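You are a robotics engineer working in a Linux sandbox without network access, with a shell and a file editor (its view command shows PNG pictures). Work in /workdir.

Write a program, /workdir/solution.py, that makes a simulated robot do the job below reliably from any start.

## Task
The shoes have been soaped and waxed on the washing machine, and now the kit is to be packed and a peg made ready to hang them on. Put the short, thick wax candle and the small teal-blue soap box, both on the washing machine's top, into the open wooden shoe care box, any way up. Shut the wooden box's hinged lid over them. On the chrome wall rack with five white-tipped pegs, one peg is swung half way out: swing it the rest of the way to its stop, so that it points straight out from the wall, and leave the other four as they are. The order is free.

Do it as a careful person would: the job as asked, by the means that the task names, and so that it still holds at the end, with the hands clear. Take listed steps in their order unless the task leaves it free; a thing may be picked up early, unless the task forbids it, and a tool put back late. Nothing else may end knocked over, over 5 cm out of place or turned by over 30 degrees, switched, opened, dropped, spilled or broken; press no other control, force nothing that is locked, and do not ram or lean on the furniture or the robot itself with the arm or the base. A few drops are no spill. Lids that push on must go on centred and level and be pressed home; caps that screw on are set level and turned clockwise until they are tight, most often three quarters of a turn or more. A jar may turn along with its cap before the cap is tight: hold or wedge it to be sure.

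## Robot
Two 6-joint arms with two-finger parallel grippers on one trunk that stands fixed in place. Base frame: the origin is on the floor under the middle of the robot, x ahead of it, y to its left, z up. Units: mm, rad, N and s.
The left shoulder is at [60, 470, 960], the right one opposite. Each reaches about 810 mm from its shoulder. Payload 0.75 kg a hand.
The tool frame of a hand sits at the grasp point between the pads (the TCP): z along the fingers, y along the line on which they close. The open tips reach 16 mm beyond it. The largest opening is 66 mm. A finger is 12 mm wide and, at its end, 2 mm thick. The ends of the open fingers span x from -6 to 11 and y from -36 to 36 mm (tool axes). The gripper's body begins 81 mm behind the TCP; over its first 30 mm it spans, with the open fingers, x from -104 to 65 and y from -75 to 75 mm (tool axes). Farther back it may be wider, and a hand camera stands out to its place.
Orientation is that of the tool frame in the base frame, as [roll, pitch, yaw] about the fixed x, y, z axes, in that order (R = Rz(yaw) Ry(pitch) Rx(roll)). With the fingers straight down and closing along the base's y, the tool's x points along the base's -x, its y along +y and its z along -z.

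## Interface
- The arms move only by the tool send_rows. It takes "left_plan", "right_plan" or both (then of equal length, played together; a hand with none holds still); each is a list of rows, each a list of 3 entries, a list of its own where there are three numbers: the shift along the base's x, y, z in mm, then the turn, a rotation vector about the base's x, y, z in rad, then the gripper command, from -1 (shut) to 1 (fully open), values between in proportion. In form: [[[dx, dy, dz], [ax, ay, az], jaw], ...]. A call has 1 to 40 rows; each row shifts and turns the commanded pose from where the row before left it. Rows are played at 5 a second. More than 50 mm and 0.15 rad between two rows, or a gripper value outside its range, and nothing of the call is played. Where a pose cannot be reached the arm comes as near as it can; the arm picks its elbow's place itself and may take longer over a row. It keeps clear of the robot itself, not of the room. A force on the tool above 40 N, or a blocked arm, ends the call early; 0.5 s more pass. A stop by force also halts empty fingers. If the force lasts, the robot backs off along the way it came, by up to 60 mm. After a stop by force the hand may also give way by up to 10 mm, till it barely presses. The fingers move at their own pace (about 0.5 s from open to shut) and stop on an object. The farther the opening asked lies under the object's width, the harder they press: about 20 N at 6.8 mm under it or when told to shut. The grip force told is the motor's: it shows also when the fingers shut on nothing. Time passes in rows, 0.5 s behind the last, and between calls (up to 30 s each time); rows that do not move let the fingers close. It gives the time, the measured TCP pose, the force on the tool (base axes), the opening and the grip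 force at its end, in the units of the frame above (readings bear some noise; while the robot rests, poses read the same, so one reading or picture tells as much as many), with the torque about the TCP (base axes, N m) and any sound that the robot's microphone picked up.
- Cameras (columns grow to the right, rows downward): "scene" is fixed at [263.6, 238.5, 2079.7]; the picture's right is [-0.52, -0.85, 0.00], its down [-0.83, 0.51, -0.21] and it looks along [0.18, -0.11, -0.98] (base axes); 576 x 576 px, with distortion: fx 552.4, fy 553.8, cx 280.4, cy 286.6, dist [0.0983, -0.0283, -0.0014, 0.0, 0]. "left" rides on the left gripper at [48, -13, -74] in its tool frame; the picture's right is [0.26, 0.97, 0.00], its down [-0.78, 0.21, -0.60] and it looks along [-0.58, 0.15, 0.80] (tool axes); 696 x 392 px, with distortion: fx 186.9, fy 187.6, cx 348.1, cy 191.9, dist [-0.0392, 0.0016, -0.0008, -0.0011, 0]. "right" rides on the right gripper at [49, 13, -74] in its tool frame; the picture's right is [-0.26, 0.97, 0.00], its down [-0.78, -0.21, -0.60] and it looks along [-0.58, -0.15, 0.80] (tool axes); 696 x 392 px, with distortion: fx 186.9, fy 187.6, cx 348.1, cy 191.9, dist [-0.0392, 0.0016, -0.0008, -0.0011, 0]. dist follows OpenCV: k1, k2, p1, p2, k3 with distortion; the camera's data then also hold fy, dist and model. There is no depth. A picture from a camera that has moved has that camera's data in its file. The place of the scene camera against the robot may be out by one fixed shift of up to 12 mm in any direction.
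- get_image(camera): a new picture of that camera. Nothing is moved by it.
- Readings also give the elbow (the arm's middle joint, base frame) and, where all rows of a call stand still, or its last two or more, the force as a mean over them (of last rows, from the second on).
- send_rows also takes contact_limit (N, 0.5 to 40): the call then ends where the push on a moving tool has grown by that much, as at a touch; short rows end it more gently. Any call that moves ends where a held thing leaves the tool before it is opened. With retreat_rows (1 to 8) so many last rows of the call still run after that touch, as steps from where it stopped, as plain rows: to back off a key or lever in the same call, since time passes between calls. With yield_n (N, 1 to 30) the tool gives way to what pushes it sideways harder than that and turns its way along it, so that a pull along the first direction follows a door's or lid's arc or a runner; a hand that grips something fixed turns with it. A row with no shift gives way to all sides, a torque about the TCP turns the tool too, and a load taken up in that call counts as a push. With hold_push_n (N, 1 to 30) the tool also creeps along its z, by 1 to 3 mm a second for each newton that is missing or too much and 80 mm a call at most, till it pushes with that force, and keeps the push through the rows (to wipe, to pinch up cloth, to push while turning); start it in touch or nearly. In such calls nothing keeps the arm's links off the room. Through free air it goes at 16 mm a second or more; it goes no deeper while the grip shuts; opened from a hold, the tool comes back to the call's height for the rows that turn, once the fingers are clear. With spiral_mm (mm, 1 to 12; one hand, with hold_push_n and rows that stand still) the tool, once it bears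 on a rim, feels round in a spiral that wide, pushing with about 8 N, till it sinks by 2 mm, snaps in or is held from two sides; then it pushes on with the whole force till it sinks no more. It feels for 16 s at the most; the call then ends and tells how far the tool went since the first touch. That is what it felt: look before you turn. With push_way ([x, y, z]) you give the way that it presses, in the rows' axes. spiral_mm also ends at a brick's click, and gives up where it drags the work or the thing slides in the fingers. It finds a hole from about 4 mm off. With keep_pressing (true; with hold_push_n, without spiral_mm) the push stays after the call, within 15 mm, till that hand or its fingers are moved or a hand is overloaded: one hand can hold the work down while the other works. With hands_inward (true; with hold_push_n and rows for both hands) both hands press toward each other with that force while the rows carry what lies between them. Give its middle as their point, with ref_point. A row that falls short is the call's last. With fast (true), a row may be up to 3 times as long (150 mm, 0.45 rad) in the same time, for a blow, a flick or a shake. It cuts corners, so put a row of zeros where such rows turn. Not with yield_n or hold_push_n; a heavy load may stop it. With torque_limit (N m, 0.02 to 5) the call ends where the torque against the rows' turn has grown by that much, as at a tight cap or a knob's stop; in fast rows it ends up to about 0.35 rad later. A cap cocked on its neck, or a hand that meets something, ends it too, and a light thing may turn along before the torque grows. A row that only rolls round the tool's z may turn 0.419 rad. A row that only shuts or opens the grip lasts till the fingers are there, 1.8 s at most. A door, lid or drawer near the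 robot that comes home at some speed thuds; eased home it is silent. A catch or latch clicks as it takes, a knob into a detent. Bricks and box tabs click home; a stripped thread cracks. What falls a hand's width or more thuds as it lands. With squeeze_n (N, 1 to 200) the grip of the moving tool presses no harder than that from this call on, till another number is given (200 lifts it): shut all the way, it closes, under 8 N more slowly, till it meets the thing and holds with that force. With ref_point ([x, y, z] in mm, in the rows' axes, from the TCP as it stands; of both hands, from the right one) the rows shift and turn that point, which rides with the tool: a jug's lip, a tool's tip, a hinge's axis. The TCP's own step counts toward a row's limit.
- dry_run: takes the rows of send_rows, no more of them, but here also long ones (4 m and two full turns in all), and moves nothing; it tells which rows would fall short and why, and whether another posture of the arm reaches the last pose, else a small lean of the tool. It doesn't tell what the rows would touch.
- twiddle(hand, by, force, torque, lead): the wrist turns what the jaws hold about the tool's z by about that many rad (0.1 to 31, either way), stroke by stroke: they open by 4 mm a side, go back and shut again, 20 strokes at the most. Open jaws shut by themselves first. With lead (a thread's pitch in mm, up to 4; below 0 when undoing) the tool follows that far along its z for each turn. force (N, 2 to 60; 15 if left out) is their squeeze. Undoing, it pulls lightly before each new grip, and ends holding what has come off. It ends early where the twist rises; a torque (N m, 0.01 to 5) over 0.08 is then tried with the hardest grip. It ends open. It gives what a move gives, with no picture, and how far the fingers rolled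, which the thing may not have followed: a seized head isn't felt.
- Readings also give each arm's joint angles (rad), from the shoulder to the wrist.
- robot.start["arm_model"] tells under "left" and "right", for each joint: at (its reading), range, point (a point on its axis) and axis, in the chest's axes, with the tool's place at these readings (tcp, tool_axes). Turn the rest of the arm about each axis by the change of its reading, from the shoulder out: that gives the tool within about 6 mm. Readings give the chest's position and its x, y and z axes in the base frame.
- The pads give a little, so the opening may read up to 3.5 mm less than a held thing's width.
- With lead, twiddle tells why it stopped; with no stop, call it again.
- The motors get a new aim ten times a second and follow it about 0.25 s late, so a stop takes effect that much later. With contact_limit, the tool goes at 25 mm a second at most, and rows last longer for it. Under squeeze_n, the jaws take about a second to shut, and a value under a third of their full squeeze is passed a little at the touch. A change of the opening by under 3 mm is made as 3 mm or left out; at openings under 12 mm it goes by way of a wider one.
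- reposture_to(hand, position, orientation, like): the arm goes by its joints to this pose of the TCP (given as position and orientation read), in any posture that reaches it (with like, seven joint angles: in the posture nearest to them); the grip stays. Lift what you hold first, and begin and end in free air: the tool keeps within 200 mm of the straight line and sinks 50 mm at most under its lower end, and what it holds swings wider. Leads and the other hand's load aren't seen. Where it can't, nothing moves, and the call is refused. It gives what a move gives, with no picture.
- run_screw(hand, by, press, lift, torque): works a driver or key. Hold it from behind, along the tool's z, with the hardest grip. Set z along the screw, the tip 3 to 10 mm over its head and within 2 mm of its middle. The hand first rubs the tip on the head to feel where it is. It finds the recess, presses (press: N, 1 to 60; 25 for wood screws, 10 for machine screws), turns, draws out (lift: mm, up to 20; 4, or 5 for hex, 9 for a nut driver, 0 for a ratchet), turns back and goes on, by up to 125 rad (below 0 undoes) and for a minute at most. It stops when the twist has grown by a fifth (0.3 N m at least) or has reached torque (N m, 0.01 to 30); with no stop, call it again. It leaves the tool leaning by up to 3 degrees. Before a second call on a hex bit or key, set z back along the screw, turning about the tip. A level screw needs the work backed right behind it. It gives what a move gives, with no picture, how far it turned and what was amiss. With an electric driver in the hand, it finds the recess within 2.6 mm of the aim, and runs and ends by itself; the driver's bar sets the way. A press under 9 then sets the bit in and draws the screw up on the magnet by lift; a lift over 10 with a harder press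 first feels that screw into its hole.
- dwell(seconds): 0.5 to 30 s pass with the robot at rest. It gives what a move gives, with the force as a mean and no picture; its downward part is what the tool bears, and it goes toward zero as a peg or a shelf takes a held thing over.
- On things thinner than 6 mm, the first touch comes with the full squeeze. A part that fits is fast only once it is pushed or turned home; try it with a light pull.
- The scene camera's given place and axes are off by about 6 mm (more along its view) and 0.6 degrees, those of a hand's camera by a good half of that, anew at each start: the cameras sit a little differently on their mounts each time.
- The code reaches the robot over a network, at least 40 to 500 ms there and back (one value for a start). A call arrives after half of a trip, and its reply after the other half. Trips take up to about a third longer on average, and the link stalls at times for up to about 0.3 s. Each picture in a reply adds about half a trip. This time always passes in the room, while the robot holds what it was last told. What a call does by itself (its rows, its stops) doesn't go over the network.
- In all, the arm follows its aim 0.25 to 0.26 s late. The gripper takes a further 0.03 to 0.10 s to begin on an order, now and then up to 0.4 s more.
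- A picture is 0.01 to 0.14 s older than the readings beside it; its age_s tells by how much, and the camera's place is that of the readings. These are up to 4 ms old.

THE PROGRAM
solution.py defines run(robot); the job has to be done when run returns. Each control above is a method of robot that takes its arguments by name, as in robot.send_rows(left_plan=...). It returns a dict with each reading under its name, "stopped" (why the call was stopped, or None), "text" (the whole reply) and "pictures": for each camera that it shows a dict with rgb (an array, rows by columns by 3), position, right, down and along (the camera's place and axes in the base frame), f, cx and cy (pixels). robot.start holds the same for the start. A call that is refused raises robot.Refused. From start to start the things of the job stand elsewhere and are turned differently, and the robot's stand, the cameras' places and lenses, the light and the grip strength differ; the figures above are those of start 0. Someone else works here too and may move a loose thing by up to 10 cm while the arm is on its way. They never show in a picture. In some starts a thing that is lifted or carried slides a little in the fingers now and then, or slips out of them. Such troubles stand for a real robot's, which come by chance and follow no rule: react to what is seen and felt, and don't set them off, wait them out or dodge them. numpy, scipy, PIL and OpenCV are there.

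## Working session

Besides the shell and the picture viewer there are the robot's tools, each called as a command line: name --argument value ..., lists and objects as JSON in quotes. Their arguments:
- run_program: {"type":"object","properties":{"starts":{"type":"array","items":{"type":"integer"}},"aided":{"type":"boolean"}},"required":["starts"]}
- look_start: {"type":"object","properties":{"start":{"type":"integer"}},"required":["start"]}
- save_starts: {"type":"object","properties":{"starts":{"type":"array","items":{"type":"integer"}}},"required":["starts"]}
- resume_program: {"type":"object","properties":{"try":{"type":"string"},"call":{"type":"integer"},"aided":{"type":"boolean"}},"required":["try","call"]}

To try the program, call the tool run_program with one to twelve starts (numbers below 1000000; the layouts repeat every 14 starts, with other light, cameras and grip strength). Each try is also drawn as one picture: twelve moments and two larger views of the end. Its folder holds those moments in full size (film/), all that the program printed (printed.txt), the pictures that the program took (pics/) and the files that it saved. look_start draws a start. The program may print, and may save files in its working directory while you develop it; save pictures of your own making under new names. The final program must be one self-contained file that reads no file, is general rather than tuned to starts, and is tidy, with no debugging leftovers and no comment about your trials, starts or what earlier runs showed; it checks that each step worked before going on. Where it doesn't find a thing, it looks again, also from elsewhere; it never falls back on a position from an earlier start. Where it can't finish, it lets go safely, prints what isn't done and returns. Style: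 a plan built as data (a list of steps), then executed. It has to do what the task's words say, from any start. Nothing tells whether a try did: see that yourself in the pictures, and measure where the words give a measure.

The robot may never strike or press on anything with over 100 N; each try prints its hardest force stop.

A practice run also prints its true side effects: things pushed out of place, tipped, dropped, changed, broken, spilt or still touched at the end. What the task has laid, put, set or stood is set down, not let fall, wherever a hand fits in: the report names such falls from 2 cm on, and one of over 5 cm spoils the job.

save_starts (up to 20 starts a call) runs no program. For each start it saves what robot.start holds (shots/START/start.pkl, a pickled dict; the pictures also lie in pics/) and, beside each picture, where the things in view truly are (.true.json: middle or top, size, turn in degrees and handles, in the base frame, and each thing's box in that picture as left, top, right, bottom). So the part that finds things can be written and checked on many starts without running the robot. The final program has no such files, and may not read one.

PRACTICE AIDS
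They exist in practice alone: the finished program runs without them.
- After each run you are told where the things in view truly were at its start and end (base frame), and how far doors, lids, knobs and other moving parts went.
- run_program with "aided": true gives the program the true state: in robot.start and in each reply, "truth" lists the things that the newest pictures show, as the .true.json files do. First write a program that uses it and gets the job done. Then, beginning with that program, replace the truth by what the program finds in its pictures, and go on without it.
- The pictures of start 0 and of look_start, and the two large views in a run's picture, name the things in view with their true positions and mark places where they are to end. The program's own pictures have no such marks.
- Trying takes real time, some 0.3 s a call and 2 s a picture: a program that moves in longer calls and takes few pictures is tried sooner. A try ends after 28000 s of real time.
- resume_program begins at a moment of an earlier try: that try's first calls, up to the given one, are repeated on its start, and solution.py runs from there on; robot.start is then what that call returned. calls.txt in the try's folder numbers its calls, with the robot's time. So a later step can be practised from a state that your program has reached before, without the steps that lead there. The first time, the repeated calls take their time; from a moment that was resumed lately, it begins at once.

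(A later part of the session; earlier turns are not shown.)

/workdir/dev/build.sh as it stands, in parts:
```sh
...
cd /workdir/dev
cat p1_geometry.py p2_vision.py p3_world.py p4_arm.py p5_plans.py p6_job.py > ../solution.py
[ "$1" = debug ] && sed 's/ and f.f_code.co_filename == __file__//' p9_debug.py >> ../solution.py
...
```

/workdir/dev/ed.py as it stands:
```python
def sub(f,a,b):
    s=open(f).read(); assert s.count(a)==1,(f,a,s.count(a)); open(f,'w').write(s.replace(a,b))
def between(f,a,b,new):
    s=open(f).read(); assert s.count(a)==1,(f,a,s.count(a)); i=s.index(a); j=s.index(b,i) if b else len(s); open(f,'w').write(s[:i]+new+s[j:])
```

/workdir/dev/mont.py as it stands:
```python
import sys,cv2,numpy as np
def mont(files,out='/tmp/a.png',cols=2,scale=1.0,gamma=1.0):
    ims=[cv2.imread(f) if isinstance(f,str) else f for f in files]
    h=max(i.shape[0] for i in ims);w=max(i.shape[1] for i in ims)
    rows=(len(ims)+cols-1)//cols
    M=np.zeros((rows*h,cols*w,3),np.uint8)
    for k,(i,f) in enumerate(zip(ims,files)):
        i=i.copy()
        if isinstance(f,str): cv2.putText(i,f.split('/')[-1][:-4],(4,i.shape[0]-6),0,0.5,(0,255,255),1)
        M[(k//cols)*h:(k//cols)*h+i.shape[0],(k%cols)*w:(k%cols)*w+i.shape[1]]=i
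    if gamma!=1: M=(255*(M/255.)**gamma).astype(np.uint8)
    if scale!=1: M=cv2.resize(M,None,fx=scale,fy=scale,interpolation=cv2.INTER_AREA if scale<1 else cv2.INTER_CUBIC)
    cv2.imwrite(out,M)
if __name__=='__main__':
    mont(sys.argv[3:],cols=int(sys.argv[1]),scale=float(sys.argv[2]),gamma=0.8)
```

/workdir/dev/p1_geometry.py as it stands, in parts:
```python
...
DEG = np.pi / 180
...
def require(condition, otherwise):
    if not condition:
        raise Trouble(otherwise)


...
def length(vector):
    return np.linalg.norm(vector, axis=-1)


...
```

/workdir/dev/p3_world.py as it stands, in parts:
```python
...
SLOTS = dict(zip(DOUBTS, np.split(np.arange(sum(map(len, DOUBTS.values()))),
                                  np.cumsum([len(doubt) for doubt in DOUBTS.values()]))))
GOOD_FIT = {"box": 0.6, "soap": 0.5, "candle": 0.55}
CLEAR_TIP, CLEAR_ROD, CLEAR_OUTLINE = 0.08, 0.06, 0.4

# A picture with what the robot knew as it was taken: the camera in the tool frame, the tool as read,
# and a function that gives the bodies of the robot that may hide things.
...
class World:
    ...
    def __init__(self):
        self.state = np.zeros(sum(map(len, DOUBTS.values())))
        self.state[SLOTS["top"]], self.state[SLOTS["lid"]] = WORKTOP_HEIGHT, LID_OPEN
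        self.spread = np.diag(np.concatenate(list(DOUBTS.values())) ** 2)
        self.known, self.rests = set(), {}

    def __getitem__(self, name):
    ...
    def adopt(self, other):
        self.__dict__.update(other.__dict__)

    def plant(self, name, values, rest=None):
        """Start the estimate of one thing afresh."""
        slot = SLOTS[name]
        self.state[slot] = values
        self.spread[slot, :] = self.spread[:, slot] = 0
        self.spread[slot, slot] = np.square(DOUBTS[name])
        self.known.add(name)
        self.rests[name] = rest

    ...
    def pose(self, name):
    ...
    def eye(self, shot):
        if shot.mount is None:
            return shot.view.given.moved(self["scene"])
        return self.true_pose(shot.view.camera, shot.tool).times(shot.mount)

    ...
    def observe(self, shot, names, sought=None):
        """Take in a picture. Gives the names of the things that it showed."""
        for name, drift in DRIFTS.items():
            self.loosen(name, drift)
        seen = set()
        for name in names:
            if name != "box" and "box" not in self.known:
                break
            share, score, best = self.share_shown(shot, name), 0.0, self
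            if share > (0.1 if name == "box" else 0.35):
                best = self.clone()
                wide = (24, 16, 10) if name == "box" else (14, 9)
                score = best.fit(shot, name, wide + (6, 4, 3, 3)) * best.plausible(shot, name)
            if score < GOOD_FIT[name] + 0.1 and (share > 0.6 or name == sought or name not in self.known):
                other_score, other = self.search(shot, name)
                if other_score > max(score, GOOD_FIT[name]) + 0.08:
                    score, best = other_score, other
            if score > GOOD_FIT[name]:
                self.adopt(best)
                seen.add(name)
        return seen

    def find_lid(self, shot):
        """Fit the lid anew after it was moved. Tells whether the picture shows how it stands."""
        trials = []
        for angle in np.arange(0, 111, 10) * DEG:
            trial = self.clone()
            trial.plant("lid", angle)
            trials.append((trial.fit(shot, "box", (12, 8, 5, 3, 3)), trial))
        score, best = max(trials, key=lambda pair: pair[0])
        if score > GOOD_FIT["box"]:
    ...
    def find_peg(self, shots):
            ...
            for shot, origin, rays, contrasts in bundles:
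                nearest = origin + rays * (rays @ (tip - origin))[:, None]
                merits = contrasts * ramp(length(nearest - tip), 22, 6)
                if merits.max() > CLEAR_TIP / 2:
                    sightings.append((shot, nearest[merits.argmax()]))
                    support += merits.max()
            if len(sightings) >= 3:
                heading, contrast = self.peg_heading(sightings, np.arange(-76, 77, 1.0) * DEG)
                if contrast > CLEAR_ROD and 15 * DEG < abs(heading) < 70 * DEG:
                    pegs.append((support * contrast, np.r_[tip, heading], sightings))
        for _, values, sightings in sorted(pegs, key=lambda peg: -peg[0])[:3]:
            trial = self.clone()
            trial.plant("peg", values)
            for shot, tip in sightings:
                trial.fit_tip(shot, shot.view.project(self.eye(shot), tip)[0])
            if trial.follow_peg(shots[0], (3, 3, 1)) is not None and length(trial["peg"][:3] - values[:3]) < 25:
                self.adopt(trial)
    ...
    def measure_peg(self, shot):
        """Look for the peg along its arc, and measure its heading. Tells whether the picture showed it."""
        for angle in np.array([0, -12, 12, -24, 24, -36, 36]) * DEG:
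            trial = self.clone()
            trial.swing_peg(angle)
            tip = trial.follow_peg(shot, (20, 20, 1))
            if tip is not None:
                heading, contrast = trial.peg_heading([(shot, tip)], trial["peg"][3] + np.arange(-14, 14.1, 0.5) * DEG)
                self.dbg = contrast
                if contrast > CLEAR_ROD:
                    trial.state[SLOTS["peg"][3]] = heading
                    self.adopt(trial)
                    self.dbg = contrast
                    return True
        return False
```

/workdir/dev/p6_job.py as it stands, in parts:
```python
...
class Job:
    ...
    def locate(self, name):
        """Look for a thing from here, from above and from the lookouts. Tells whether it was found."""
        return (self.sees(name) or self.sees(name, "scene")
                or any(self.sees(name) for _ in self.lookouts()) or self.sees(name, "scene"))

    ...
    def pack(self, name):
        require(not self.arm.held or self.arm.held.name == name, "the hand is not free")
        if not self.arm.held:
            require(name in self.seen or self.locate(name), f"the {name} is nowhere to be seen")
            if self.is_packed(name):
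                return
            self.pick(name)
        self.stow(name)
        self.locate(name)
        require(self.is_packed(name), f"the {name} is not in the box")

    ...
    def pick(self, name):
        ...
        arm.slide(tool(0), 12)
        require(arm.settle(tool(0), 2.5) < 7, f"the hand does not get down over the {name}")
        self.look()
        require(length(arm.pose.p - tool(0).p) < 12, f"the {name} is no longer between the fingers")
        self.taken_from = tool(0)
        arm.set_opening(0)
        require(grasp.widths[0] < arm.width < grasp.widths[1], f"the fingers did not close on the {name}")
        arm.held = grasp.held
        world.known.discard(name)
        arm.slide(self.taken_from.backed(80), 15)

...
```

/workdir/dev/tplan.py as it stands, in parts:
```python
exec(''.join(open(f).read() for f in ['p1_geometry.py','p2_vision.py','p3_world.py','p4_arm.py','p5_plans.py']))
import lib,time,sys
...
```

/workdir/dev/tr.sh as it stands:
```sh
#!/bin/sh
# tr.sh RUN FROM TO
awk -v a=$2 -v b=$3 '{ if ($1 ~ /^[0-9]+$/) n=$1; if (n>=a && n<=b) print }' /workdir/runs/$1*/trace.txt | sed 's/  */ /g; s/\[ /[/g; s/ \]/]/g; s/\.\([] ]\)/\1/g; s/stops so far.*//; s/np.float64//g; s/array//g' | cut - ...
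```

```bash
cd /workdir/dev; ./tr.sh 010_start31 0 60
```

```text
0 LOOK scene top859 lid100 box+0.95[-8.5 -7.5] soap+0.89[-5.5 -7.6] candle+0.87[-4.5 -5.1] cpu2
1 LOOK left top857 lid100 box+0.88[-8.5 -11.2] soap-0.00[-5.5 -10.9] candle+0.76[-5.5 -7.2] cpu2
2 LOOK scene top857 lid100 box+0.95[-8.8 -11.3] soap+0.90[-5.6 -11.6] candle+0.88[-4.7 -8.9] cpu3
3 LOOK left top856 lid100 box+0.90[-8.1 -11.1] soap-0.00[-5.3 -11] candle+0.76[-5.4 -7.6] cpu3
4 t6 l travel<lookouts 8 [323 350 1206] lag [3 0.1 -9] [0.6 1.6 0.3] F [2 0 -4] w 65.9 
5 LOOK left top852 lid100 box+0.92[-7.9 -7.2] soap+0.86[-3.5 -7.5] candle-0.00[-5.4 -5.2] cpu3
6 t8 l travel<lookouts 6 [303 258 1239] lag [3 -2.2 -0.4] [0.9 -0.2 0.3] F [9 -4 13] w 65.9 
7 LOOK left top852 lid100 box+0.90[-6.2 -6.7] soap+0.85[-3.7 -8] candle-0.00[-4.9 -5.2] cpu4
 follow_peg [552 137.3 1175.2]
8 t16 l travel<pick 15 [506 318 973] lag [-8 2.9 1.4] [-0.3 0.2 0.6] F [-17 4 -2] w 65.9 
9 LOOK left top853 lid100 box+0.90[-4.6 -3.3] soap+0.84[-1.3 -0.7] candle-0.00[-4.2 -4.1] cpu7
10 t18 l settle<pick 3 [519 320 973] lag [3.2 -2.1 -1] [0.2 -0.2 -0.3] F [8 -2 5] w 65.9 
11 t19 l pick<pack 4 [514 308 943] lag [1.9 2.1 5.5] [-0.2 -0.9 0.1] F [4 2 6] w 65.9 
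12 LOOK left top853 lid100 box+0.91[-4.7 -0.3] soap+0.87[-0.6 0.9] candle-0.00[-4.1 -3.4] cpu7
13 t20 l settle<pick 1 [512 304 938] lag [-0.8 -3.8 0.2] [-0 -0.3 -0.1] F [4 -1 6] w 65.9 
14 t21 l settle<pick 1 [512 307 934] lag [-0.9 -0.5 -3] [0 0.2 -0.1] F [-11 0 0] w 65.9 
15 t22 l settle<pick 1 [512 308 935] lag [-1 0.5 -2.2] [0.1 0.4 -0.2] F [-18 2 -3] w 65.9 
16 t24 l pick<pack 6 [512 295 903] lag [2.5 3.5 2.7] [-0.2 -0.1 0] F [2 1 6] w 65.9 
17 t24 l settle<pick 1 [509 292 899] lag [-0.5 0.1 -1.3] [0.2 0.1 0.1] F [2 1 5] w 65.9 
18 LOOK left top853 lid100 box-0.85[-4 0] soap+0.95[1.1 1.2] candle-0.00[-3.8 -3.3] cpu7
19 t26 l set_opening<pick 2 [509 292 899] lag [0.1 0.2 -0.4] [0 -0.1 0.1] F [7 0 10] w 49.7 
20 t28 l pick<pack 8 [516 321 949] lag [-2.5 -3.2 -25.8] [0.4 2.4 -0.1] F [-0 -2 -11] w 41.3 
21 t38 l travel<stow 34 [454 132 1070] lag [-0.8 -1.2 10.5] [-1.2 0.8 -1.4] F [2 -4 6] w 41.3 
22 LOOK scene top853 lid100 box+0.94[-5.2 -2.6] candle-0.00[-3.8 -3] cpu10
23 LOOK left top852 lid100 box+0.93[-4.8 0.2] candle-0.00[-3.5 -2.1] cpu10
24 t40 l settle<stow 3 [455 133 1056] lag [1.6 0.1 -2.1] [0 0 0.6] F [-3 2 -1] w 41.3 
25 t42 l stow<pack 7 [468 143 946] lag [-0.8 -0.5 -13.8] [1.1 1.3 -0] F [13 -13 2] w 41.3 
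26 t43 l settle<stow 3 [468 144 946] lag [-0.9 0.7 -13.7] [0.9 1.3 -0.1] F [1 -2 -11] w 41.3 
27 t44 l settle<stow 3 [470 144 961] lag [1.2 0.7 0.5] [-0 -0.2 0] F [1 -2 -11] w 41.3 
28 t46 l set_down<stow 7 [475 146 934] lag [-0.7 -1.2 13.6] [-1.1 -1.3 -0.3] F [13 -13 1] w 41.3 
29 t48 l set_opening<set_down 2 [475 147 933] lag [-0.8 -0.1 12.3] [-0.9 -1.3 0] F [7 -6 -1] w 54.3 
30 t50 l stow<pack 10 [456 135 1084] lag [2.5 1.8 25.6] [-2.1 -2.6 0.5] F [-20 20 -15] w 54.3 
31 LOOK left top852 lid100 box+0.95[-2.8 1.9] soap+0.95[-2.5 1] candle-0.00[-3 -1.8] cpu10
32 LOOK left top852 lid100 box+0.94[-1.9 2] soap+0.95[-1.8 1.2] candle-0.00[-2.8 -1.8] cpu10
33 LOOK scene top852 lid100 box+0.91[-3.1 0.6] soap-0.00[-2.3 0.8] candle-0.00[-2.6 -1.8] cpu11
34 t53 l set_opening<travel 2 [455 133 1084] lag [1.4 0.5 13.1] [-0.8 -1.1 -0.1] F [-9 9 -5] w 65.9 
35 t56 l travel<lookouts 11 [325 348 1228] lag [4.5 -3.3 13.5] [1.6 -0.5 0.6] F [8 -5 14] w 65.9 
36 LOOK left top851 lid100 box+0.93[-3.1 -0.4] soap-0.00[-2.5 0.6] candle-0.00[-2.7 -1.9] cpu11
37 t59 l travel<lookouts 6 [302 257 1245] lag [1.3 -2.9 5.5] [1.5 -0.1 1.4] F [9 -4 13] w 65.9 
38 LOOK left top851 lid100 box+0.92[-2.6 -0.3] soap+0.69[-3.9 -3.6] candle+0.75[517.3 207.3]LYING cpu12
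TROUBLE in pack ('candle',)
39 LOOK left top851 lid100 box+0.91[-2.8 -0.5] soap+0.70[-4.2 -3.6] candle+0.72[515.4 206.5]LYING cpu12
TROUBLE in pack ('candle',)
40 LOOK left top851 lid100 box+0.91[-2.9 -0.8] soap+0.71[-4.3 -4] candle+0.71[514.3 205.8]LYING cpu12
TROUBLE in pack ('candle',)
41 LOOK left top851 lid100 box+0.91[-3 -1] soap+0.71[-4.3 -4.2] candle+0.73[513.3 205.4]LYING cpu12
TROUBLE in pack ('candle',)
42 LOOK left top851 lid100 box+0.91[-3.1 -1.1] soap+0.71[-4.5 -4.3] candle+0.71[512.5 205]LYING cpu13
TROUBLE in pack ('candle',)
43 LOOK left top851 lid100 box+0.91[-3.2 -1.3] soap+0.74[-4.6 -4.4] candle+0.72[511.9 204.6]LYING cpu13
TROUBLE in pack ('candle',)
 follow_peg [556.3 145 1174.3]
 measure_peg (True, ([556.3, 144.9, 1174.3]), (-45.0), (0.14), 45.0)
45 t67 l travel<take_peg 19 [464 156 1183] lag [-0.9 3.5 9.2] [-0.3 0.1 -1.1] F [1 -1 5] w 65.9 
 follow_peg [563.1 161.5 1161]
47 t69 l take_peg<swing_peg 5 [510 155 1158] lag [-3.8 -1.7 -3.2] [0.5 0.9 -1.5] F [-10 10 -3] w 65.9 
48 t70 l settle<take_peg 2 [515 158 1160] lag [1.2 0.8 -0.6] [0.1 0 0.2] F [-9 10 -3] w 65.9 
 follow_peg [566.2 161.1 1159]
50 t72 l take_peg<swing_peg 5 [554 149 1158] lag [-0.5 1 -0.7] [0.1 -0.4 0.7] F [-13 9 -2] w 65.9 
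 follow_peg [564.1 161.1 1159.9]
52 t74 l take_peg<swing_peg 3 [580 141 1160] lag [0.9 -0.8 -0] [-0.1 0.1 0] F [-14 10 -3] w 65.9 
53 t76 l set_opening<take_peg 2 [580 141 1161] lag [0.8 -0.2 1.4] [0.5 -0.2 0] F [-12 8 0] w 10.3 
54 t80 l carry_peg<g 20 [483 -76 1163] lag [1.5 1.6 2.9] [-0.3 -0.5 0.5] F [-11 17 -0] w 9.2 
55 t81 l creep<carry_peg 2 [483 -79 1163] lag [1.2 1.1 2.8] [-0.2 -0.4 0.5] F [-12 18 -0] w 9.2 
56 t82 l creep<carry_peg 2 [483 -81 1162] lag [1.2 1.1 2.6] [-0.1 -0.3 0.4] F [-12 17 -0] w 9.2 
57 t83 l creep<carry_peg 2 [483 -83 1163] lag [1.2 0.7 2.7] [-0.1 -0.2 0.2] F [-13 18 0] w 9.2 
58 t84 l creep<carry_peg 2 [482 -85 1163] lag [0.9 0.5 2.6] [-0.1 -0.2 0.3] F [-13 18 0] w 9.2 
59 t85 l creep<carry_peg 2 [482 -88 1163] lag [1 -0 2.7] [-0.1 -0.2 0.4] F [-12 18 -1] w 9.2 
60 t87 l creep<carry_peg 2 [482 -90 1163] lag [0.7 -0.1 2.7] [-0.2 -0.3 0.1] F [-10 13 1] w 9.2 
```

View /workdir/runs/010_start31/film.png

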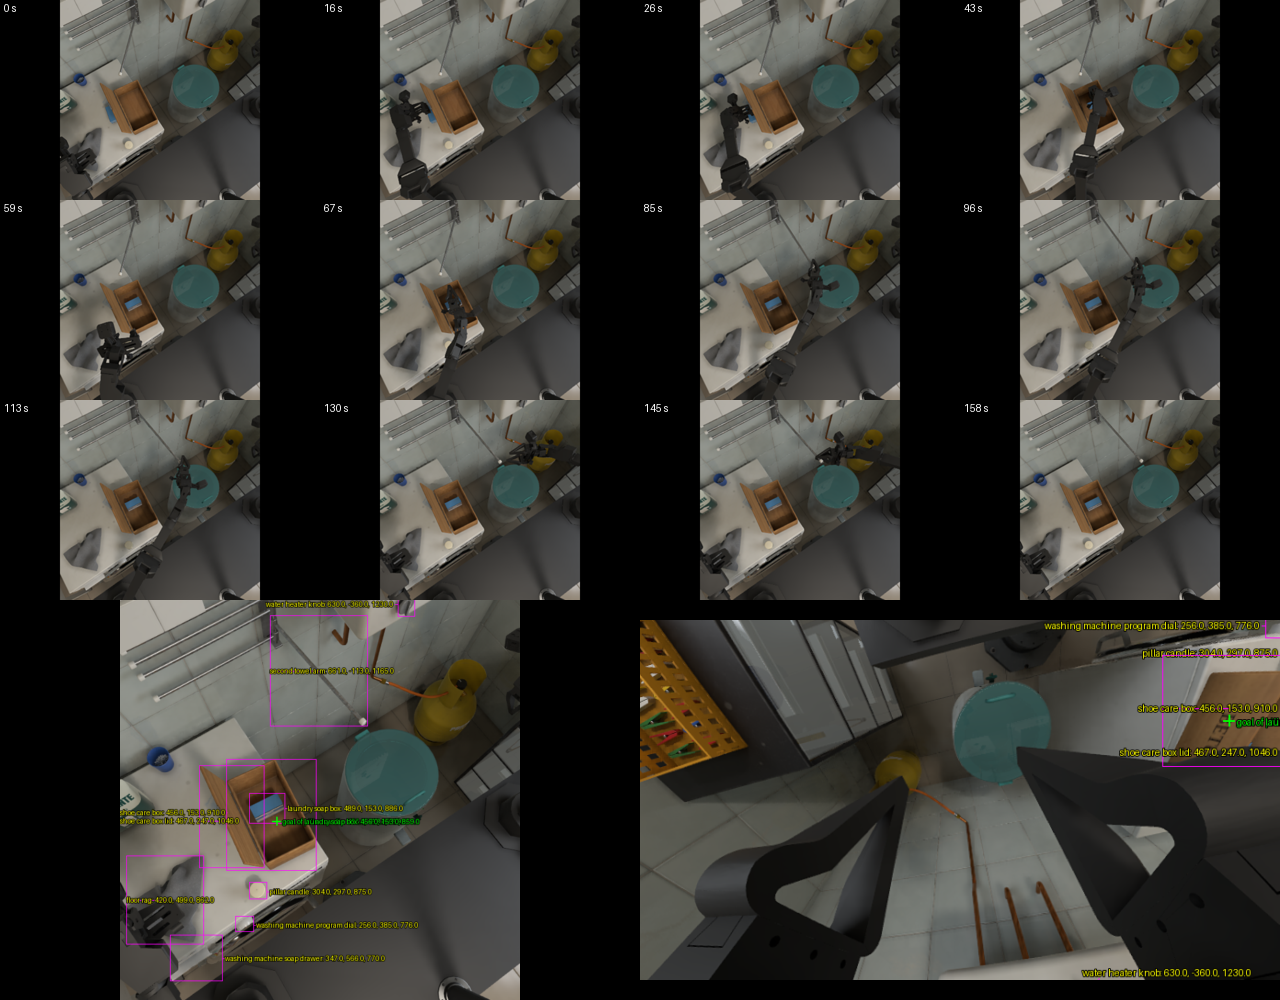

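```bash
cd /workdir/dev; python3 replay.py 010_start31 3 5 7 33 36 38
```

```text
(no output)
```

View /tmp/a.png

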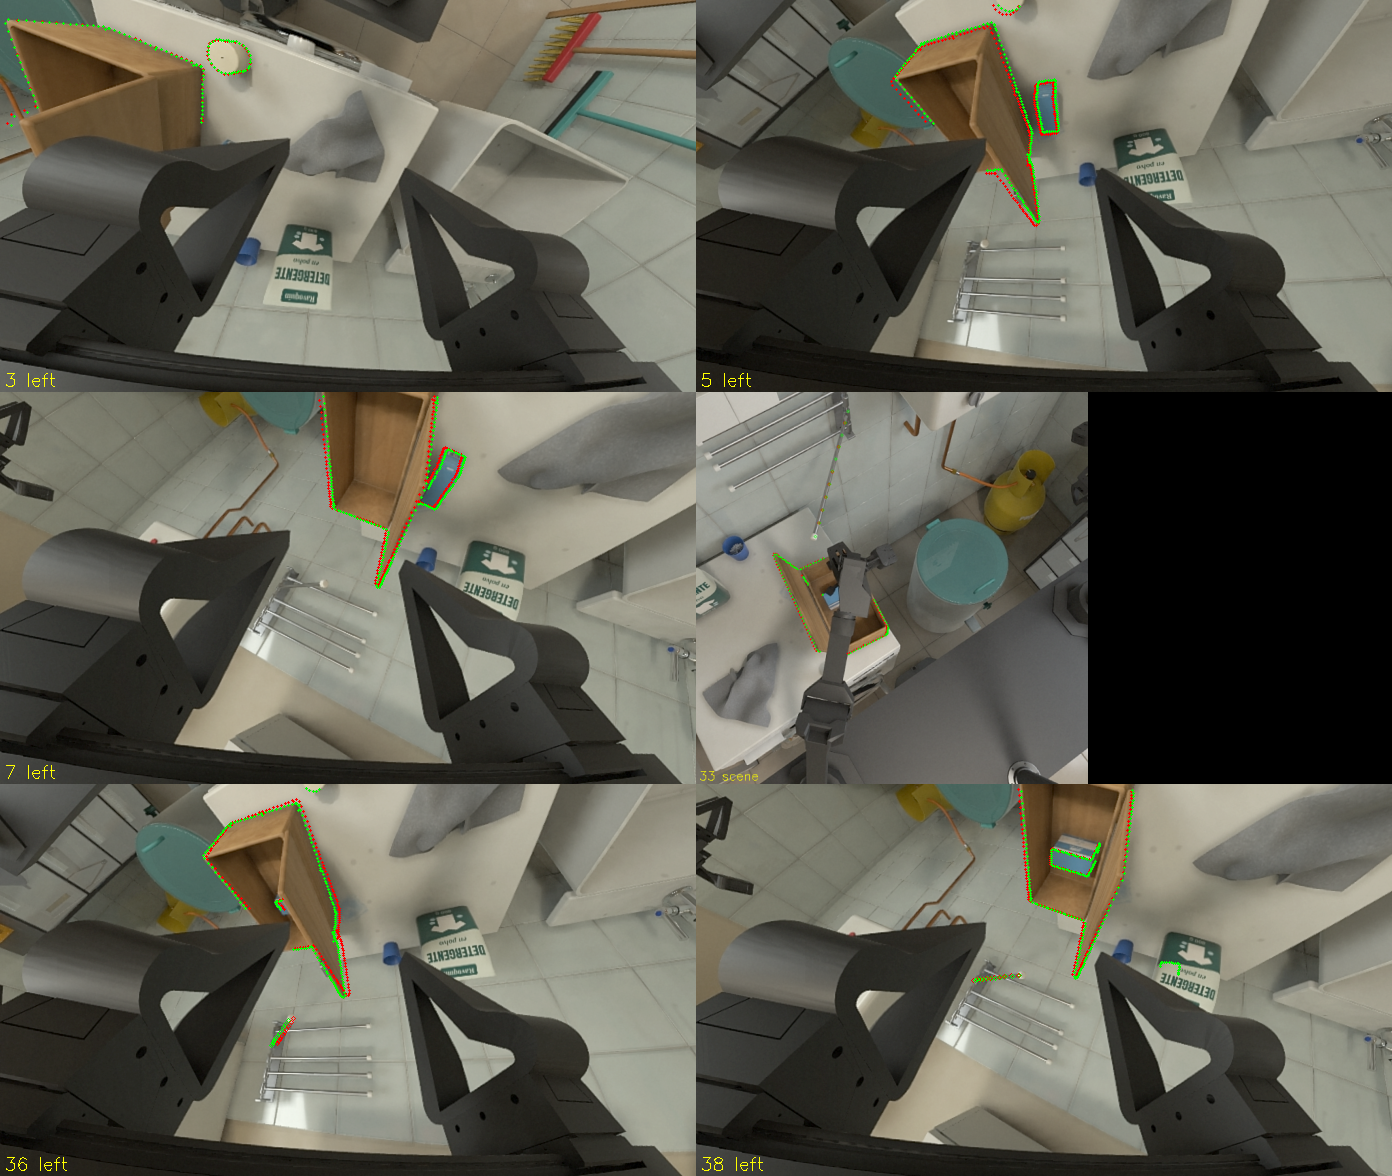

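```bash
cd /workdir/dev; ./tr.sh 010_start31 60 200 | grep -v "creep<carry" | cut -c1-150; echo; ./tr.sh 010_start31 60 200 | grep "creep<carry" | tail -8 | cut -c1-150; for r in 26 27 28 32 36 37 39; do echo == $r; grep -E "measure_peg|carry_peg \(|find_lid|TROUBLE|stopped|fell short|thud" /workdir/runs/010_start$r/trace.txt | sed 's/np.float64//g; s/array//g; s/  */ /g' | cut -c1-170; done
```

```text
 carry_peg (False, ([464.2, -128.9, 1159.9]), (7.0))
82 t112 l set_opening<leave_peg 2 [482 -129 1163] lag [-1.3 -0.6 2.8] [-0 0.1 -0.3] F [-1 1 0] w 65.9 
83 t113 l leave_peg<swing_peg 3 [471 -136 1138] lag [8.9 -4.1 -28] [1.4 0.8 0.4] F [12 -22 -1] w 65.9 
84 t115 l leave_peg<swing_peg 5 [439 -138 1162] lag [0.9 -2.9 -3.6] [0.5 0 -0] F [9 -18 -2] w 65.9 
85 t116 l leave_peg<swing_peg 5 [386 -142 1167] lag [-2.1 -0.8 1.3] [0.1 -0.1 -0] F [10 -26 1] w 65.9 
 follow_peg [461.7 -124.1 1159.5]
 measure_peg (True, ([461.7, -124.2, 1159.6]), (3.0), (0.13), 93.6)
87 t123 l travel<park 24 [300 481 1185] lag [-0.4 10.9 27.1] [3.3 1.9 1.4] F [2 -1 -9] w 65.9 
88 t127 r travel<take_peg 17 [436 -223 1161] lag [-2 0.2 1.8] [-0.2 -0 -0.4] F [1 -1 6] w 65.9 
 follow_peg [458.4 -122.9 1153.7]
90 t129 r take_peg<swing_peg 5 [454 -185 1148] lag [-0.9 -2.7 -6.1] [-0.2 0.8 -0.5] F [-10 -7 -1] w 65.9 
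91 t130 r settle<take_peg 2 [456 -181 1154] lag [1 1.4 0.2] [-0.2 0.3 -0.1] F [-10 -4 -2] w 65.9 
 follow_peg [457.7 -122.1 1155.1]
93 t132 r take_peg<swing_peg 4 [470 -146 1154] lag [-0.9 1.4 -0.7] [-0.1 0 -0.1] F [-11 -8 -3] w 65.9 
 follow_peg None
95 t134 r take_peg<swing_peg 4 [484 -123 1155] lag [0.8 -0.3 -0.4] [-0.3 -0.2 0] F [-11 -8 -2] w 65.9 
96 t135 r set_opening<take_peg 2 [484 -122 1156] lag [0.3 0.8 1] [0.1 -0.1 0.1] F [-11 -7 -1] w 9.5 
97 t136 r carry_peg<g 1 [484 -122 1156] lag [0.6 1 0.8] [0 -0.2 0.1] F [-4 -4 1] w 9.5 
 carry_peg (True, ([458.3, -131.1, 1155]), (4.5))
109 t149 r set_opening<leave_peg 2 [489 -138 1151] lag [3.9 5.7 -3.9] [-0.4 0.3 0.4] F [9 4 0] w 65.9 
110 t150 r leave_peg<swing_peg 3 [474 -140 1155] lag [4.8 -0.4 -6.3] [-0.2 0.7 -0.3] F [16 5 -2] w 65.9 
111 t152 r leave_peg<swing_peg 4 [443 -141 1162] lag [-0.8 0.4 1.2] [0.1 0.4 -0.3] F [14 5 -1] w 65.9 
112 t154 r leave_peg<swing_peg 5 [394 -146 1164] lag [-0.5 -0.7 3.3] [-0.1 -0.6 0] F [13 6 1] w 65.9 
 follow_peg [462.6 -134 1155.2]
 measure_peg (True, ([462.5, -134 , 1155.2]), (4.5), (0.12), 95.0)
114 t158 r travel<park 18 [298 -472 1166] lag [-2.8 -1.6 7.4] [2.2 2.1 1.6] F [2 1 -6] w 65.9 

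101 t140 r creep<carry_peg 2 [484 -123 1156] lag [0.4 7.3 0.6] [0.2 -0.2 0.8] F [8 5 4] w 9.5 
102 t141 r creep<carry_peg 2 [484 -123 1156] lag [0.1 9 0.6] [0.2 -0.2 0.9] F [7 6 6] w 9.5 
103 t142 r creep<carry_peg 2 [484 -125 1156] lag [0.2 8.7 0.8] [0 -0.2 0.9] F [8 8 4] w 9.5 
104 t144 r creep<carry_peg 2 [484 -127 1156] lag [0.2 9.3 0.7] [0.3 -0.2 0.9] F [9 7 5] w 9.5 
105 t145 r creep<carry_peg 2 [484 -129 1156] lag [-0.1 8.9 0.5] [0.4 -0.2 0.9] F [10 7 4] w 9.5 
106 t146 r creep<carry_peg 2 [485 -130 1156] lag [0 9.5 0.6] [0.4 -0.2 1] F [8 8 3] w 9.5 
107 t147 r creep<carry_peg 2 [484 -130 1156] lag [-0.3 11.2 0.6] [0.4 -0.1 1.1] F [11 10 5] w 9.5 
108 t148 r creep<carry_peg 2 [484 -130 1156] lag [-0.6 12.9 0.6] [0.4 -0.1 1.3] F [12 14 4] w 9.5 
== 26
 find_lid (True, (1.4))
 measure_peg (True, ([ 558.4, 193. , 1174.8]), (-46.0), (0.25), 45.0)
119 t168 l creep<carry_peg 2 [ 481. -83. 1165.] lag [2.2 6.7 5.8] [-0.6 -0.1 1.4] F [-3. 3. -0.] w 10.1 stopped in row 2 (left hand): the force on the tool passed its lim
 carry_peg (True, ([ 458.6, -85.2, 1159.6]), (8.1))
 measure_peg (True, ([ 456.9, -83.2, 1159.5]), (5.1), (0.19), 95.0)
== 27
 find_lid (True, (1.6))
 measure_peg (True, ([ 560.6, 200.2, 1172.6]), (-45.0), (0.14), 45.0)
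112 t165 l creep<carry_peg 2 [ 482. -84. 1168.] lag [-3.2 1.5 0. ] [-0.2 0.3 0. ] F [-2. -1. 0.] w 10.4 stopped in row 2 (left hand): the force on the tool passed its lim
 carry_peg (True, ([ 464.8, -84.5, 1167.5]), (7.7))
 measure_peg (True, ([ 463.5, -74.3, 1167.1]), (5.2), (0.16), 95.0)
== 28
 find_lid (True, (0.1))
 measure_peg (True, ([ 563. , 194.3, 1169.3]), (-44.0), (0.13), 45.0)
123 t211 l creep<carry_peg 2 [ 475. -103. 1160.] lag [-10.2 -4.7 -0.1] [ 0.6 -0.3 -1.3] F [-1. 4. 0.] w 8.7 stopped in row 2 (left hand): the force on the tool passed its
 carry_peg (True, ([ 459.6, -105.8, 1159.9]), (8.4))
 measure_peg (True, ([ 467.1, -84.6, 1159.7]), (5.4), (0.16), 95.0)
== 32
 find_lid (True, (0.2))
 measure_peg (True, ([ 563.3, 143.5, 1168.2]), (-45.5), (0.27), 45.0)
99 t179 l carry_peg<g 20 [ 482. -89. 1161.] lag [ 4.7 15.3 -1.9] [-0.1 0.2 1.3] F [ 2. -3. -0.] w 0.0 stopped in row 19 (left hand): the held thing left the tool; the com
 carry_peg (True, ([ 458.4, -85.7, 1163.4]), (-4.4))
 measure_peg (True, ([ 460.7, -101.7, 1164.2]), (-0.4), (0.15), 89.7)
 carry_peg (True, ([ 439. , -124. , 1152.1]), (4.8))
 measure_peg (True, ([ 457.9, -135.8, 1152.1]), (4.8), (0.16), 95.0)
== 36
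 find_lid (True, (-3.5))
 measure_peg (True, ([ 561.9, 195.8, 1173.6]), (-45.0), (0.15), 45.0)
 carry_peg (True, ([ 462.1, -101.3, 1169.5]), (8.3))
 measure_peg (True, ([ 462.8, -81.5, 1169.6]), (5.3), (0.14), 95.0)
== 37
 find_lid (True, (0.4))
 measure_peg (True, ([ 559.4, 193.4, 1169.5]), (-44.0), (0.15), 45.0)
118 t180 l creep<carry_peg 2 [ 479. -99. 1165.] lag [-6.9 -3.4 -0.8] [-0.4 -0. -0.5] F [-3. 2. 1.] w 9.1 stopped in row 2 (left hand): the force on the tool passed its li
 carry_peg (True, ([ 466.3, -97.4, 1165.4]), (8.3))
 measure_peg (True, ([ 463.7, -79.9, 1164.8]), (4.8), (0.12), 95.0)
== 39
 find_lid (True, (0.8))
 measure_peg (True, ([ 560.4, 193.5, 1169.1]), (-45.0), (0.18), 45.0)
105 t191 l creep<carry_peg 2 [ 486. -76. 1167.] lag [4.6 7.3 2.9] [ 1. -0.8 0.9] F [-1. -3. 3.] w 9.5 stopped in row 2 (left hand): the force on the tool passed its limit
 carry_peg (True, ([ 460.3, -73.8, 1164.1]), (3.9))
 measure_peg (True, ([ 461.5, -80. , 1164.4]), (4.9), (0.16), 95.0)
```

```bash
cd /workdir/dev; ./tr.sh 010_start32 84 106 | cut -c1-170; echo; ./tr.sh 010_start28 96 128 | cut -c1-150
```

```text
84 t150 l creep<shut_lid 2 [464 247 995] lag [-4.7 5.1 28.2] [-1.6 -2.5 -0.2] F [5 -1 14] w 0.0 
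85 t152 l shut_lid<_attempt2 6 [455 251 1040] lag [1 -1.4 -24.2] [1.3 2.3 0.1] F [1 -0 -9] w 0.0 
86 t153 l set_opening<shut_lid 2 [454 251 1042] lag [-0.2 -1 -10.4] [0.4 1.1 0.1] F [0 -1 -8] w 66.1 
87 t156 l travel<lookouts 8 [326 348 1219] lag [5.6 -2.5 3.7] [-0.2 0.1 0] F [9 -6 10] w 66.1 
 find_lid (True, (0.2))
 follow_peg [563.3 143.5 1168.2]
 measure_peg (True, ([563.3, 143.5, 1168.2]), (-45.5), (0.27), 45.0)
90 t163 l travel<take_peg 18 [471 167 1175] lag [-2.3 4.1 7.4] [0.2 -0.1 -0.9] F [1 -1 5] w 66.1 
 follow_peg [558.7 136.6 1163.9]
92 t166 l take_peg<swing_peg 5 [508 139 1160] lag [-3.2 -0.6 -3.9] [0.5 0.7 -0.8] F [-12 9 -2] w 66.1 
93 t167 l settle<take_peg 1 [510 139 1163] lag [-0.4 -0.9 -1] [0.1 0.3 -0.7] F [-10 9 -1] w 66.1 
 follow_peg [559.5 136.2 1162.9]
95 t169 l take_peg<swing_peg 4 [548 127 1163] lag [-0.1 0.3 -0.2] [0.1 0.1 -0] F [-12 9 -3] w 66.1 
 follow_peg [562.1 136.9 1163.4]
97 t172 l take_peg<swing_peg 4 [577 117 1162] lag [0.6 -0.1 -1] [0.1 -0 0.2] F [-13 10 -3] w 66.1 
98 t174 l set_opening<take_peg 2 [578 118 1164] lag [2 0.2 1.1] [0.3 -0.5 0.1] F [-6 5 4] w 9.4 
99 t179 l carry_peg<g 20 [482 -89 1161] lag [4.7 15.3 -1.9] [-0.1 0.2 1.3] F [2 -3 -0] w 0.0 stopped in row 19 (left hand): the held thing left the tool; the commanded po
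 carry_peg (True, ([458.4, -85.7, 1163.4]), (-4.4))
100 t181 l set_opening<leave_peg 2 [482 -89 1161] lag [0 0 -0.4] [0 0.1 0.1] F [2 -2 -1] w 66.1 
101 t182 l leave_peg<swing_peg 3 [466 -92 1155] lag [4.2 -4.6 -14.8] [1.1 0.6 -0.1] F [12 -19 -2] w 66.1 
102 t184 l leave_peg<swing_peg 4 [436 -86 1171] lag [-0.5 -0.6 1.5] [0.1 -0.5 -0.2] F [12 -19 0] w 66.1 
103 t186 l leave_peg<swing_peg 5 [386 -82 1173] lag [-1 0.1 4] [-0.1 -0.3 0.1] F [9 -19 0] w 66.1 
 follow_peg [460.6 -102.1 1164.2]
 measure_peg (True, ([460.7, -101.7, 1164.2]), (-0.4), (0.15), 89.7)
105 t193 l travel<park 23 [302 480 1183] lag [1 9.2 24.8] [3 1.1 1.3] F [12 -1 9] w 66.1 
106 t197 r travel<take_peg 17 [439 -203 1166] lag [-1 0 1.8] [-0.4 -0.1 -0.6] F [2 -2 7] w 66.1 
 follow_peg [438.5 -94.8 1149.7]

96 t176 l creep<carry_peg 2 [474 -55 1160] lag [-8.1 -7.2 -0] [0.2 -0.5 -0.9] F [-22 16 -0] w 8.9 
97 t177 l creep<carry_peg 2 [474 -57 1160] lag [-8.2 -7.1 -0.2] [-0 -0.6 -0.8] F [-21 17 -0] w 8.9 
98 t179 l creep<carry_peg 2 [474 -59 1160] lag [-8.2 -7.9 -0.2] [0.4 -0.4 -1.1] F [-18 14 -0] w 8.9 
99 t180 l creep<carry_peg 2 [473 -62 1160] lag [-8.3 -8.2 0] [0.3 -0.4 -1.1] F [-22 15 0] w 8.9 
100 t181 l creep<carry_peg 2 [473 -63 1160] lag [-8.6 -8 -0.1] [0.2 -0.4 -1.1] F [-21 16 -1] w 8.9 
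101 t183 l creep<carry_peg 2 [473 -65 1160] lag [-8.4 -7.8 0.1] [0.1 -0.3 -1.2] F [-21 17 -0] w 8.9 
102 t184 l creep<carry_peg 2 [473 -65 1160] lag [-8.5 -6.4 0.1] [0.1 -0.3 -1.1] F [-20 16 1] w 8.9 
103 t185 l creep<carry_peg 2 [473 -68 1160] lag [-8.7 -6.7 -0] [0.2 -0.4 -1] F [-18 14 -1] w 8.9 
104 t187 l creep<carry_peg 2 [473 -68 1160] lag [-8.7 -5.6 -0] [0.2 -0.4 -1.1] F [-20 17 -1] w 8.9 
105 t188 l creep<carry_peg 2 [473 -71 1160] lag [-8.7 -6.2 -0] [0.2 -0.4 -1] F [-21 18 1] w 8.9 
106 t189 l creep<carry_peg 2 [473 -73 1160] lag [-9.1 -6.5 -0.1] [0.2 -0.4 -1] F [-22 16 -1] w 8.9 
107 t190 l creep<carry_peg 2 [473 -75 1160] lag [-9 -6.8 -0] [0.2 -0.6 -1.1] F [-22 17 -2] w 8.9 
108 t192 l creep<carry_peg 2 [473 -77 1160] lag [-9.3 -7 0.1] [-0 -0.6 -1.1] F [-21 16 0] w 8.9 
109 t193 l creep<carry_peg 2 [473 -79 1160] lag [-9.2 -6.9 0.1] [-0.1 -0.5 -1.1] F [-21 18 0] w 8.9 
110 t194 l creep<carry_peg 2 [473 -80 1160] lag [-9 -6.3 0.1] [0.4 -0.3 -1.1] F [-21 17 -1] w 8.9 
111 t196 l creep<carry_peg 2 [473 -83 1160] lag [-9.2 -7.1 -0.2] [0.3 -0.3 -1.2] F [-22 17 0] w 8.9 
112 t197 l creep<carry_peg 2 [473 -84 1160] lag [-9.4 -6.6 0.1] [0.3 -0.3 -1.2] F [-21 18 1] w 8.9 
113 t198 l creep<carry_peg 2 [473 -86 1160] lag [-9.4 -6.3 0] [0.4 -0.3 -1.3] F [-22 18 -0] w 8.9 
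114 t199 l creep<carry_peg 2 [473 -88 1160] lag [-9.6 -6.4 -0.1] [0.4 -0.3 -1.1] F [-21 18 -0] w 8.9 
115 t201 l creep<carry_peg 2 [473 -90 1160] lag [-9.6 -6.7 0.1] [0.3 -0.2 -1.1] F [-23 17 -0] w 8.9 
116 t202 l creep<carry_peg 2 [474 -93 1160] lag [-9.7 -7.6 0.1] [0.2 -0.3 -1.2] F [-23 16 0] w 8.9 
117 t203 l creep<carry_peg 2 [474 -95 1160] lag [-9.6 -7.7 -0.3] [0.2 -0.3 -1.2] F [-24 17 -0] w 8.9 
118 t204 l creep<carry_peg 2 [474 -96 1160] lag [-9.8 -6.7 0.2] [0.2 -0.3 -1.2] F [-23 18 -0] w 8.9 
119 t206 l creep<carry_peg 2 [474 -98 1160] lag [-9.9 -6.9 0] [0.2 -0.3 -1.2] F [-22 18 1] w 8.9 
120 t207 l creep<carry_peg 2 [474 -100 1160] lag [-10 -7 0.2] [0.2 -0.3 -1] F [-23 18 -0] w 8.7 
121 t208 l creep<carry_peg 2 [474 -102 1160] lag [-10.1 -7.1 -0.1] [0.3 -0.3 -1.2] F [-24 19 -1] w 8.7 
122 t210 l creep<carry_peg 2 [475 -103 1160] lag [-10 -6.1 0.1] [0.3 -0.3 -1.2] F [-25 20 -0] w 8.7 
123 t211 l creep<carry_peg 2 [475 -103 1160] lag [-10.2 -4.7 -0.1] [0.6 -0.3 -1.3] F [-1 4 0] w 8.7 stopped in row 2 (left hand): the force on the too
 carry_peg (True, ([459.6, -105.8, 1159.9]), (8.4))
124 t213 l set_opening<leave_peg 2 [475 -103 1160] lag [0 0 -0.2] [0.1 0 0] F [1 -2 0] w 65.9 
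125 t215 l leave_peg<swing_peg 3 [459 -109 1150] lag [4.4 -3.3 -16.4] [0.9 0.8 -0.1] F [22 -19 2] w 65.9 
126 t216 l leave_peg<swing_peg 4 [431 -110 1168] lag [0.6 -0.4 2.2] [-0 0.1 0.3] F [19 -20 3] w 65.9 
127 t218 l leave_peg<swing_peg 5 [380 -118 1168] lag [-0.9 -1.4 1.7] [-0.3 -0.5 0.2] F [15 -19 0] w 65.9 
 follow_peg [467.4 -84 1159.5]
 measure_peg (True, ([467.1, -84.6, 1159.7]), (5.4), (0.16), 95.0)
```

```bash
cd /workdir/dev; cat > /tmp/e1.py <<'EOF'
from ed import *
f='p3_world.py'
sub(f,'''CLEAR_TIP, CLEAR_ROD, CLEAR_OUTLINE = 0.08, 0.06, 0.4
''','''CLEAR_TIP, CLEAR_ROD, CLEAR_OUTLINE = 0.08, 0.06, 0.4
NEAR_SIGHT, OTHER_SIDE = 350.0, 12 * DEG
''')
sub(f,'''        self.known, self.rests = set(), {}
''','''        self.known, self.sure, self.rests, self.first_sights = set(), set(), {}, {}
''')
sub(f,'''    def plant(self, name, values, rest=None):
        """Start the estimate of one thing afresh."""
        slot = SLOTS[name]
''','''    def forget(self, name):
        self.known.discard(name)
        self.sure.discard(name)
        self.first_sights.pop(name, None)

    def plant(self, name, values, rest=None):
        """Start the estimate of one thing afresh."""
        self.forget(name)
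        slot = SLOTS[name]
''')
sub(f,'''        """Take in a picture. Gives the names of the things that it showed."""''','''        """Take in a picture. Gives the names of the things that it showed for sure."""''')
sub(f,'''                self.adopt(best)
                seen.add(name)
        return seen
''','''                self.adopt(best)
                self.vouch(shot, name)
                seen.add(name)
        return seen & self.sure

    def vouch(self, shot, name):
        """A thing that a picture shows is sure if it is near, or if it was seen there from another side before."""
        sight = self.pose(name).p - self.eye(shot).p
        first = self.first_sights.setdefault(name, sight / length(sight))
        if length(sight) < NEAR_SIGHT or first @ sight < np.cos(OTHER_SIDE) * length(sight):
            self.sure.add(name)
''')
sub(f,'''                self.dbg = contrast
                if contrast''','''                if contrast''')
sub(f,'''                    self.dbg = contrast
''','')
f='p6_job.py'
sub(f,'''require(name in self.seen or self.locate(name), f"the {name} is nowhere to be seen")''','''require(name in self.world.sure or self.locate(name), f"the {name} is nowhere to be seen")''')
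sub(f,'''        world.known.discard(name)
''','''        world.forget(name)
''')
EOF
python3 /tmp/e1.py; cat tplan.py; cat tscene.py; grep -h "LOOK" /workdir/runs/009_start20/trace.txt | sed 's/  */ /g' | head -12
```

```text
exec(''.join(open(f).read() for f in ['p1_geometry.py','p2_vision.py','p3_world.py','p4_arm.py','p5_plans.py']))
import lib,time,sys
np.set_printoptions(precision=0,suppress=True,linewidth=200)
class Fake:
    def __init__(s,start): s.start=start
def put(arm,pose):
    q=arm.solve(pose); arm.joints=q; arm.read=arm.aim=pose
def way(arm,goal):
    t=time.time()
    try: w=arm.find_way(goal)
    except Trouble as e: put(arm,goal); return 'FAIL '+str(e)
    r=min(arm.room(p,held=arm.held) for p in w); put(arm,goal)
    return f'way({len(w)},{r:.0f},zmax{max(p.p[2] for p in w):.0f},{time.time()-t:.1f}s)'
def desc(p): return f'{p.p} yaw{bearing(-p.R[:,0])/DEG:.0f} pit{np.arcsin(p.R[2,0])/DEG:.0f} rol{np.arcsin(p.R[2,1])/DEG:.0f}'
def planted(i):
    s=lib.load(i); th=lib.truth(i); w=World()
    b=th['shoe care box']; w.plant('box',np.r_[b['centre'][:2],b['yaw']*DEG])
    for n,k in(('soap','laundry soap box'),('candle','pillar candle')): w.plant(n,np.r_[th[k]['centre'][:2],th[k]['yaw']*DEG,0],np.eye(3))
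    w.plant('peg',np.r_[np.array(th['second towel arm']['pivot'])+[-247.5,247.5,0],-45*DEG])
    return s,w
if __name__=='__main__':
  for i in map(int,sys.argv[1:]):
    s,w=planted(i); arm=Arm(Fake(s),w,'left'); right=Arm(Fake(s),w,'right'); print('==',i)
    try:
      for name in('soap','candle'):
        t=time.time(); g=plan_grasp(arm,name); sp=grasp_room(arm,g,25); tool=w.pose(name).times(g.tool); arm.width=g.opening
        d=next((d for d in(80,110,150,190,230) if arm.room(tool.backed(d),g.opening)>=ROOMY),80)
        print(name,'grasp',desc(tool)[16:],f'op{g.opening:.0f} spare{sp:.0f} {time.time()-t:.1f}s hover{d}',way(arm,tool.backed(d)))
        arm.held=g.held; arm.width=42; w.known.discard(name); put(arm,tool.backed(80))
        t=time.time(); spot=plan_spot(arm,42+RELEASE_SLACK,name=='soap'); sp=spot_room(arm,spot,42+RELEASE_SLACK); tool=w.pose('box').times(spot)
        print('   spot',spot.p,desc(tool)[16:],f'spare{sp:.0f} {time.time()-t:.1f}s',way(arm,tool.backed(SPOT_HOVER)))
        th=tool.times(arm.held.pose); w.plant(name,np.r_[th.p[:2],bearing(th.R[:,0]),9],np.eye(3)); arm.held=None
      t=time.time(); poses=plan_lid(arm); arm.width=0
      print('   lid',way(arm,poses[0]),end=' ')
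      put(arm,poses[-1].backed(70)); w.plant('lid',0); arm.width=66
      t=time.time(); st,sw=plan_swing(arm,1); print('peg',np.array(st)/DEG,round(sw/DEG),f'{time.time()-t:.1f}s',way(arm,peg_grasp(arm,st).backed(PEG_HOVER)))
    except Trouble as e: print('TROUBLE',e)
exec(''.join(open(f).read() for f in ['p1_geometry.py','p2_vision.py','p3_world.py']))
import lib,time,sys
from mont import mont
np.set_printoptions(precision=1,suppress=True,linewidth=200)
def wrap(a,m=360): return (a+m/2)%m-m/2
def report(w,th):
    s=f"top {w['top']:.0f}"
    if 'box' in w.known: s+=f" box {w['box'][:2]-th['shoe care box']['centre'][:2]} {wrap(w['box'][2]/DEG-th['shoe care box']['yaw']):.1f} lid {w['lid']/DEG:.1f}"
    if 'soap' in w.known: s+=f" soap {w['soap'][:2]-th['laundry soap box']['centre'][:2]} {wrap(w['soap'][2]/DEG-th['laundry soap box']['yaw'],180):.1f} r{int(abs(w.rests['soap'][2]).argmax())}"
    if 'candle' in w.known: s+=f" candle {w['candle'][:2]-th['pillar candle']['centre'][:2]} r{int(abs(w.rests['candle'][2]).argmax())}"
    return s
for i in map(int,sys.argv[1:]):
    s=lib.load(i); th=lib.truth(i); w=World(); t=time.time()
    shot=Shot(View('scene',s['pictures']['scene']),None,None,lambda w:[])
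    seen=w.observe(shot,['box','soap','candle'])
    print(i,report(w,th),[round(w.clone().fit(shot,n,(3,)),2) for n in sorted(seen)],round(time.time()-t,1))
    tool=Pose(np.array(s['left_position']),lib.rpy(s['left_orientation'])); v=View('left',s['pictures']['left']); m=camera_mount(v,tool,66)
    shot=Shot(v,m,tool,lambda w:[Body('hand',FINGER_SHADES[k],w.true_pose('left',tool).times(Pose(np.array([0,k*33.,0]),np.eye(3)))) for k in(-1,1)])
    seen=w.observe(shot,['box','soap','candle'])
    print('   ',report(w,th),{n:round(w.clone().fit(shot,n,(3,)),2) for n in sorted(seen)},round(time.time()-t,1))
0 LOOK scene top851 lid101 box+0.92[-19.3 -4. ] soap+0.75[-19.4 -3.6] candle+0.72[-18.9 -3.5] cpu2
1 LOOK left top849 lid101 box+0.86[-19.3 -1. ] soap-0.00[-19.4 -0.6] candle+0.75[ 1.9 -0.4] cpu2
2 LOOK scene top849 lid101 box+0.92[-10.8 -1.7] soap+0.77[-10.4 -1.1] candle+0.75[-9.8 -0.3] cpu3
3 LOOK left top848 lid101 box+0.92[-10. -0.5] soap-0.00[-9.4 0.2] candle+0.77[-6.1 0.9] cpu3
5 LOOK left top850 lid101 box+0.93[-9.9 -1.4] soap+0.74[-6.9 -3.5] candle-0.00[-5.7 -0.3] cpu3
7 LOOK left top851 lid100 box+0.96[-12.4 -3.8] soap+0.94[-10.7 -5.8] candle-0.00[-6.6 -1.5] cpu4
9 LOOK left top851 lid100 box+0.95[-6.5 -0.1] soap+0.86[-2.6 -1.8] candle-0.00[-4.4 -0.2] cpu5
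12 LOOK left top852 lid100 box+0.91[-5.5 0.7] soap-0.00[84.6 0.3] candle-0.00[-4.2 -0.1] cpu6
13 LOOK left top852 lid100 box+0.91[-5.5 0.8] soap-0.00[84.6 0.3] candle-0.00[-4.2 -0.1] cpu6
14 LOOK scene top852 lid101 box+0.93[-6.5 -0.5] soap+0.74[-6.4 1.4] candle+0.74[-5.8 1.5] cpu7
16 LOOK left top852 lid101 box+0.81[-5.4 -1.8] soap+0.88[-3.4 -0.3] candle+0.63[-3.7 0.7] cpu7
19 LOOK left top852 lid100 box+0.89[-4.8 -1.6] soap+0.81[-3. 0.2] candle-0.61[-3.5 0.8] cpu8Traceback (most recent call last):
  File "/tmp/e1.py", line 1, in <module>
    from ed import *
ModuleNotFoundError: No module named 'ed'
```

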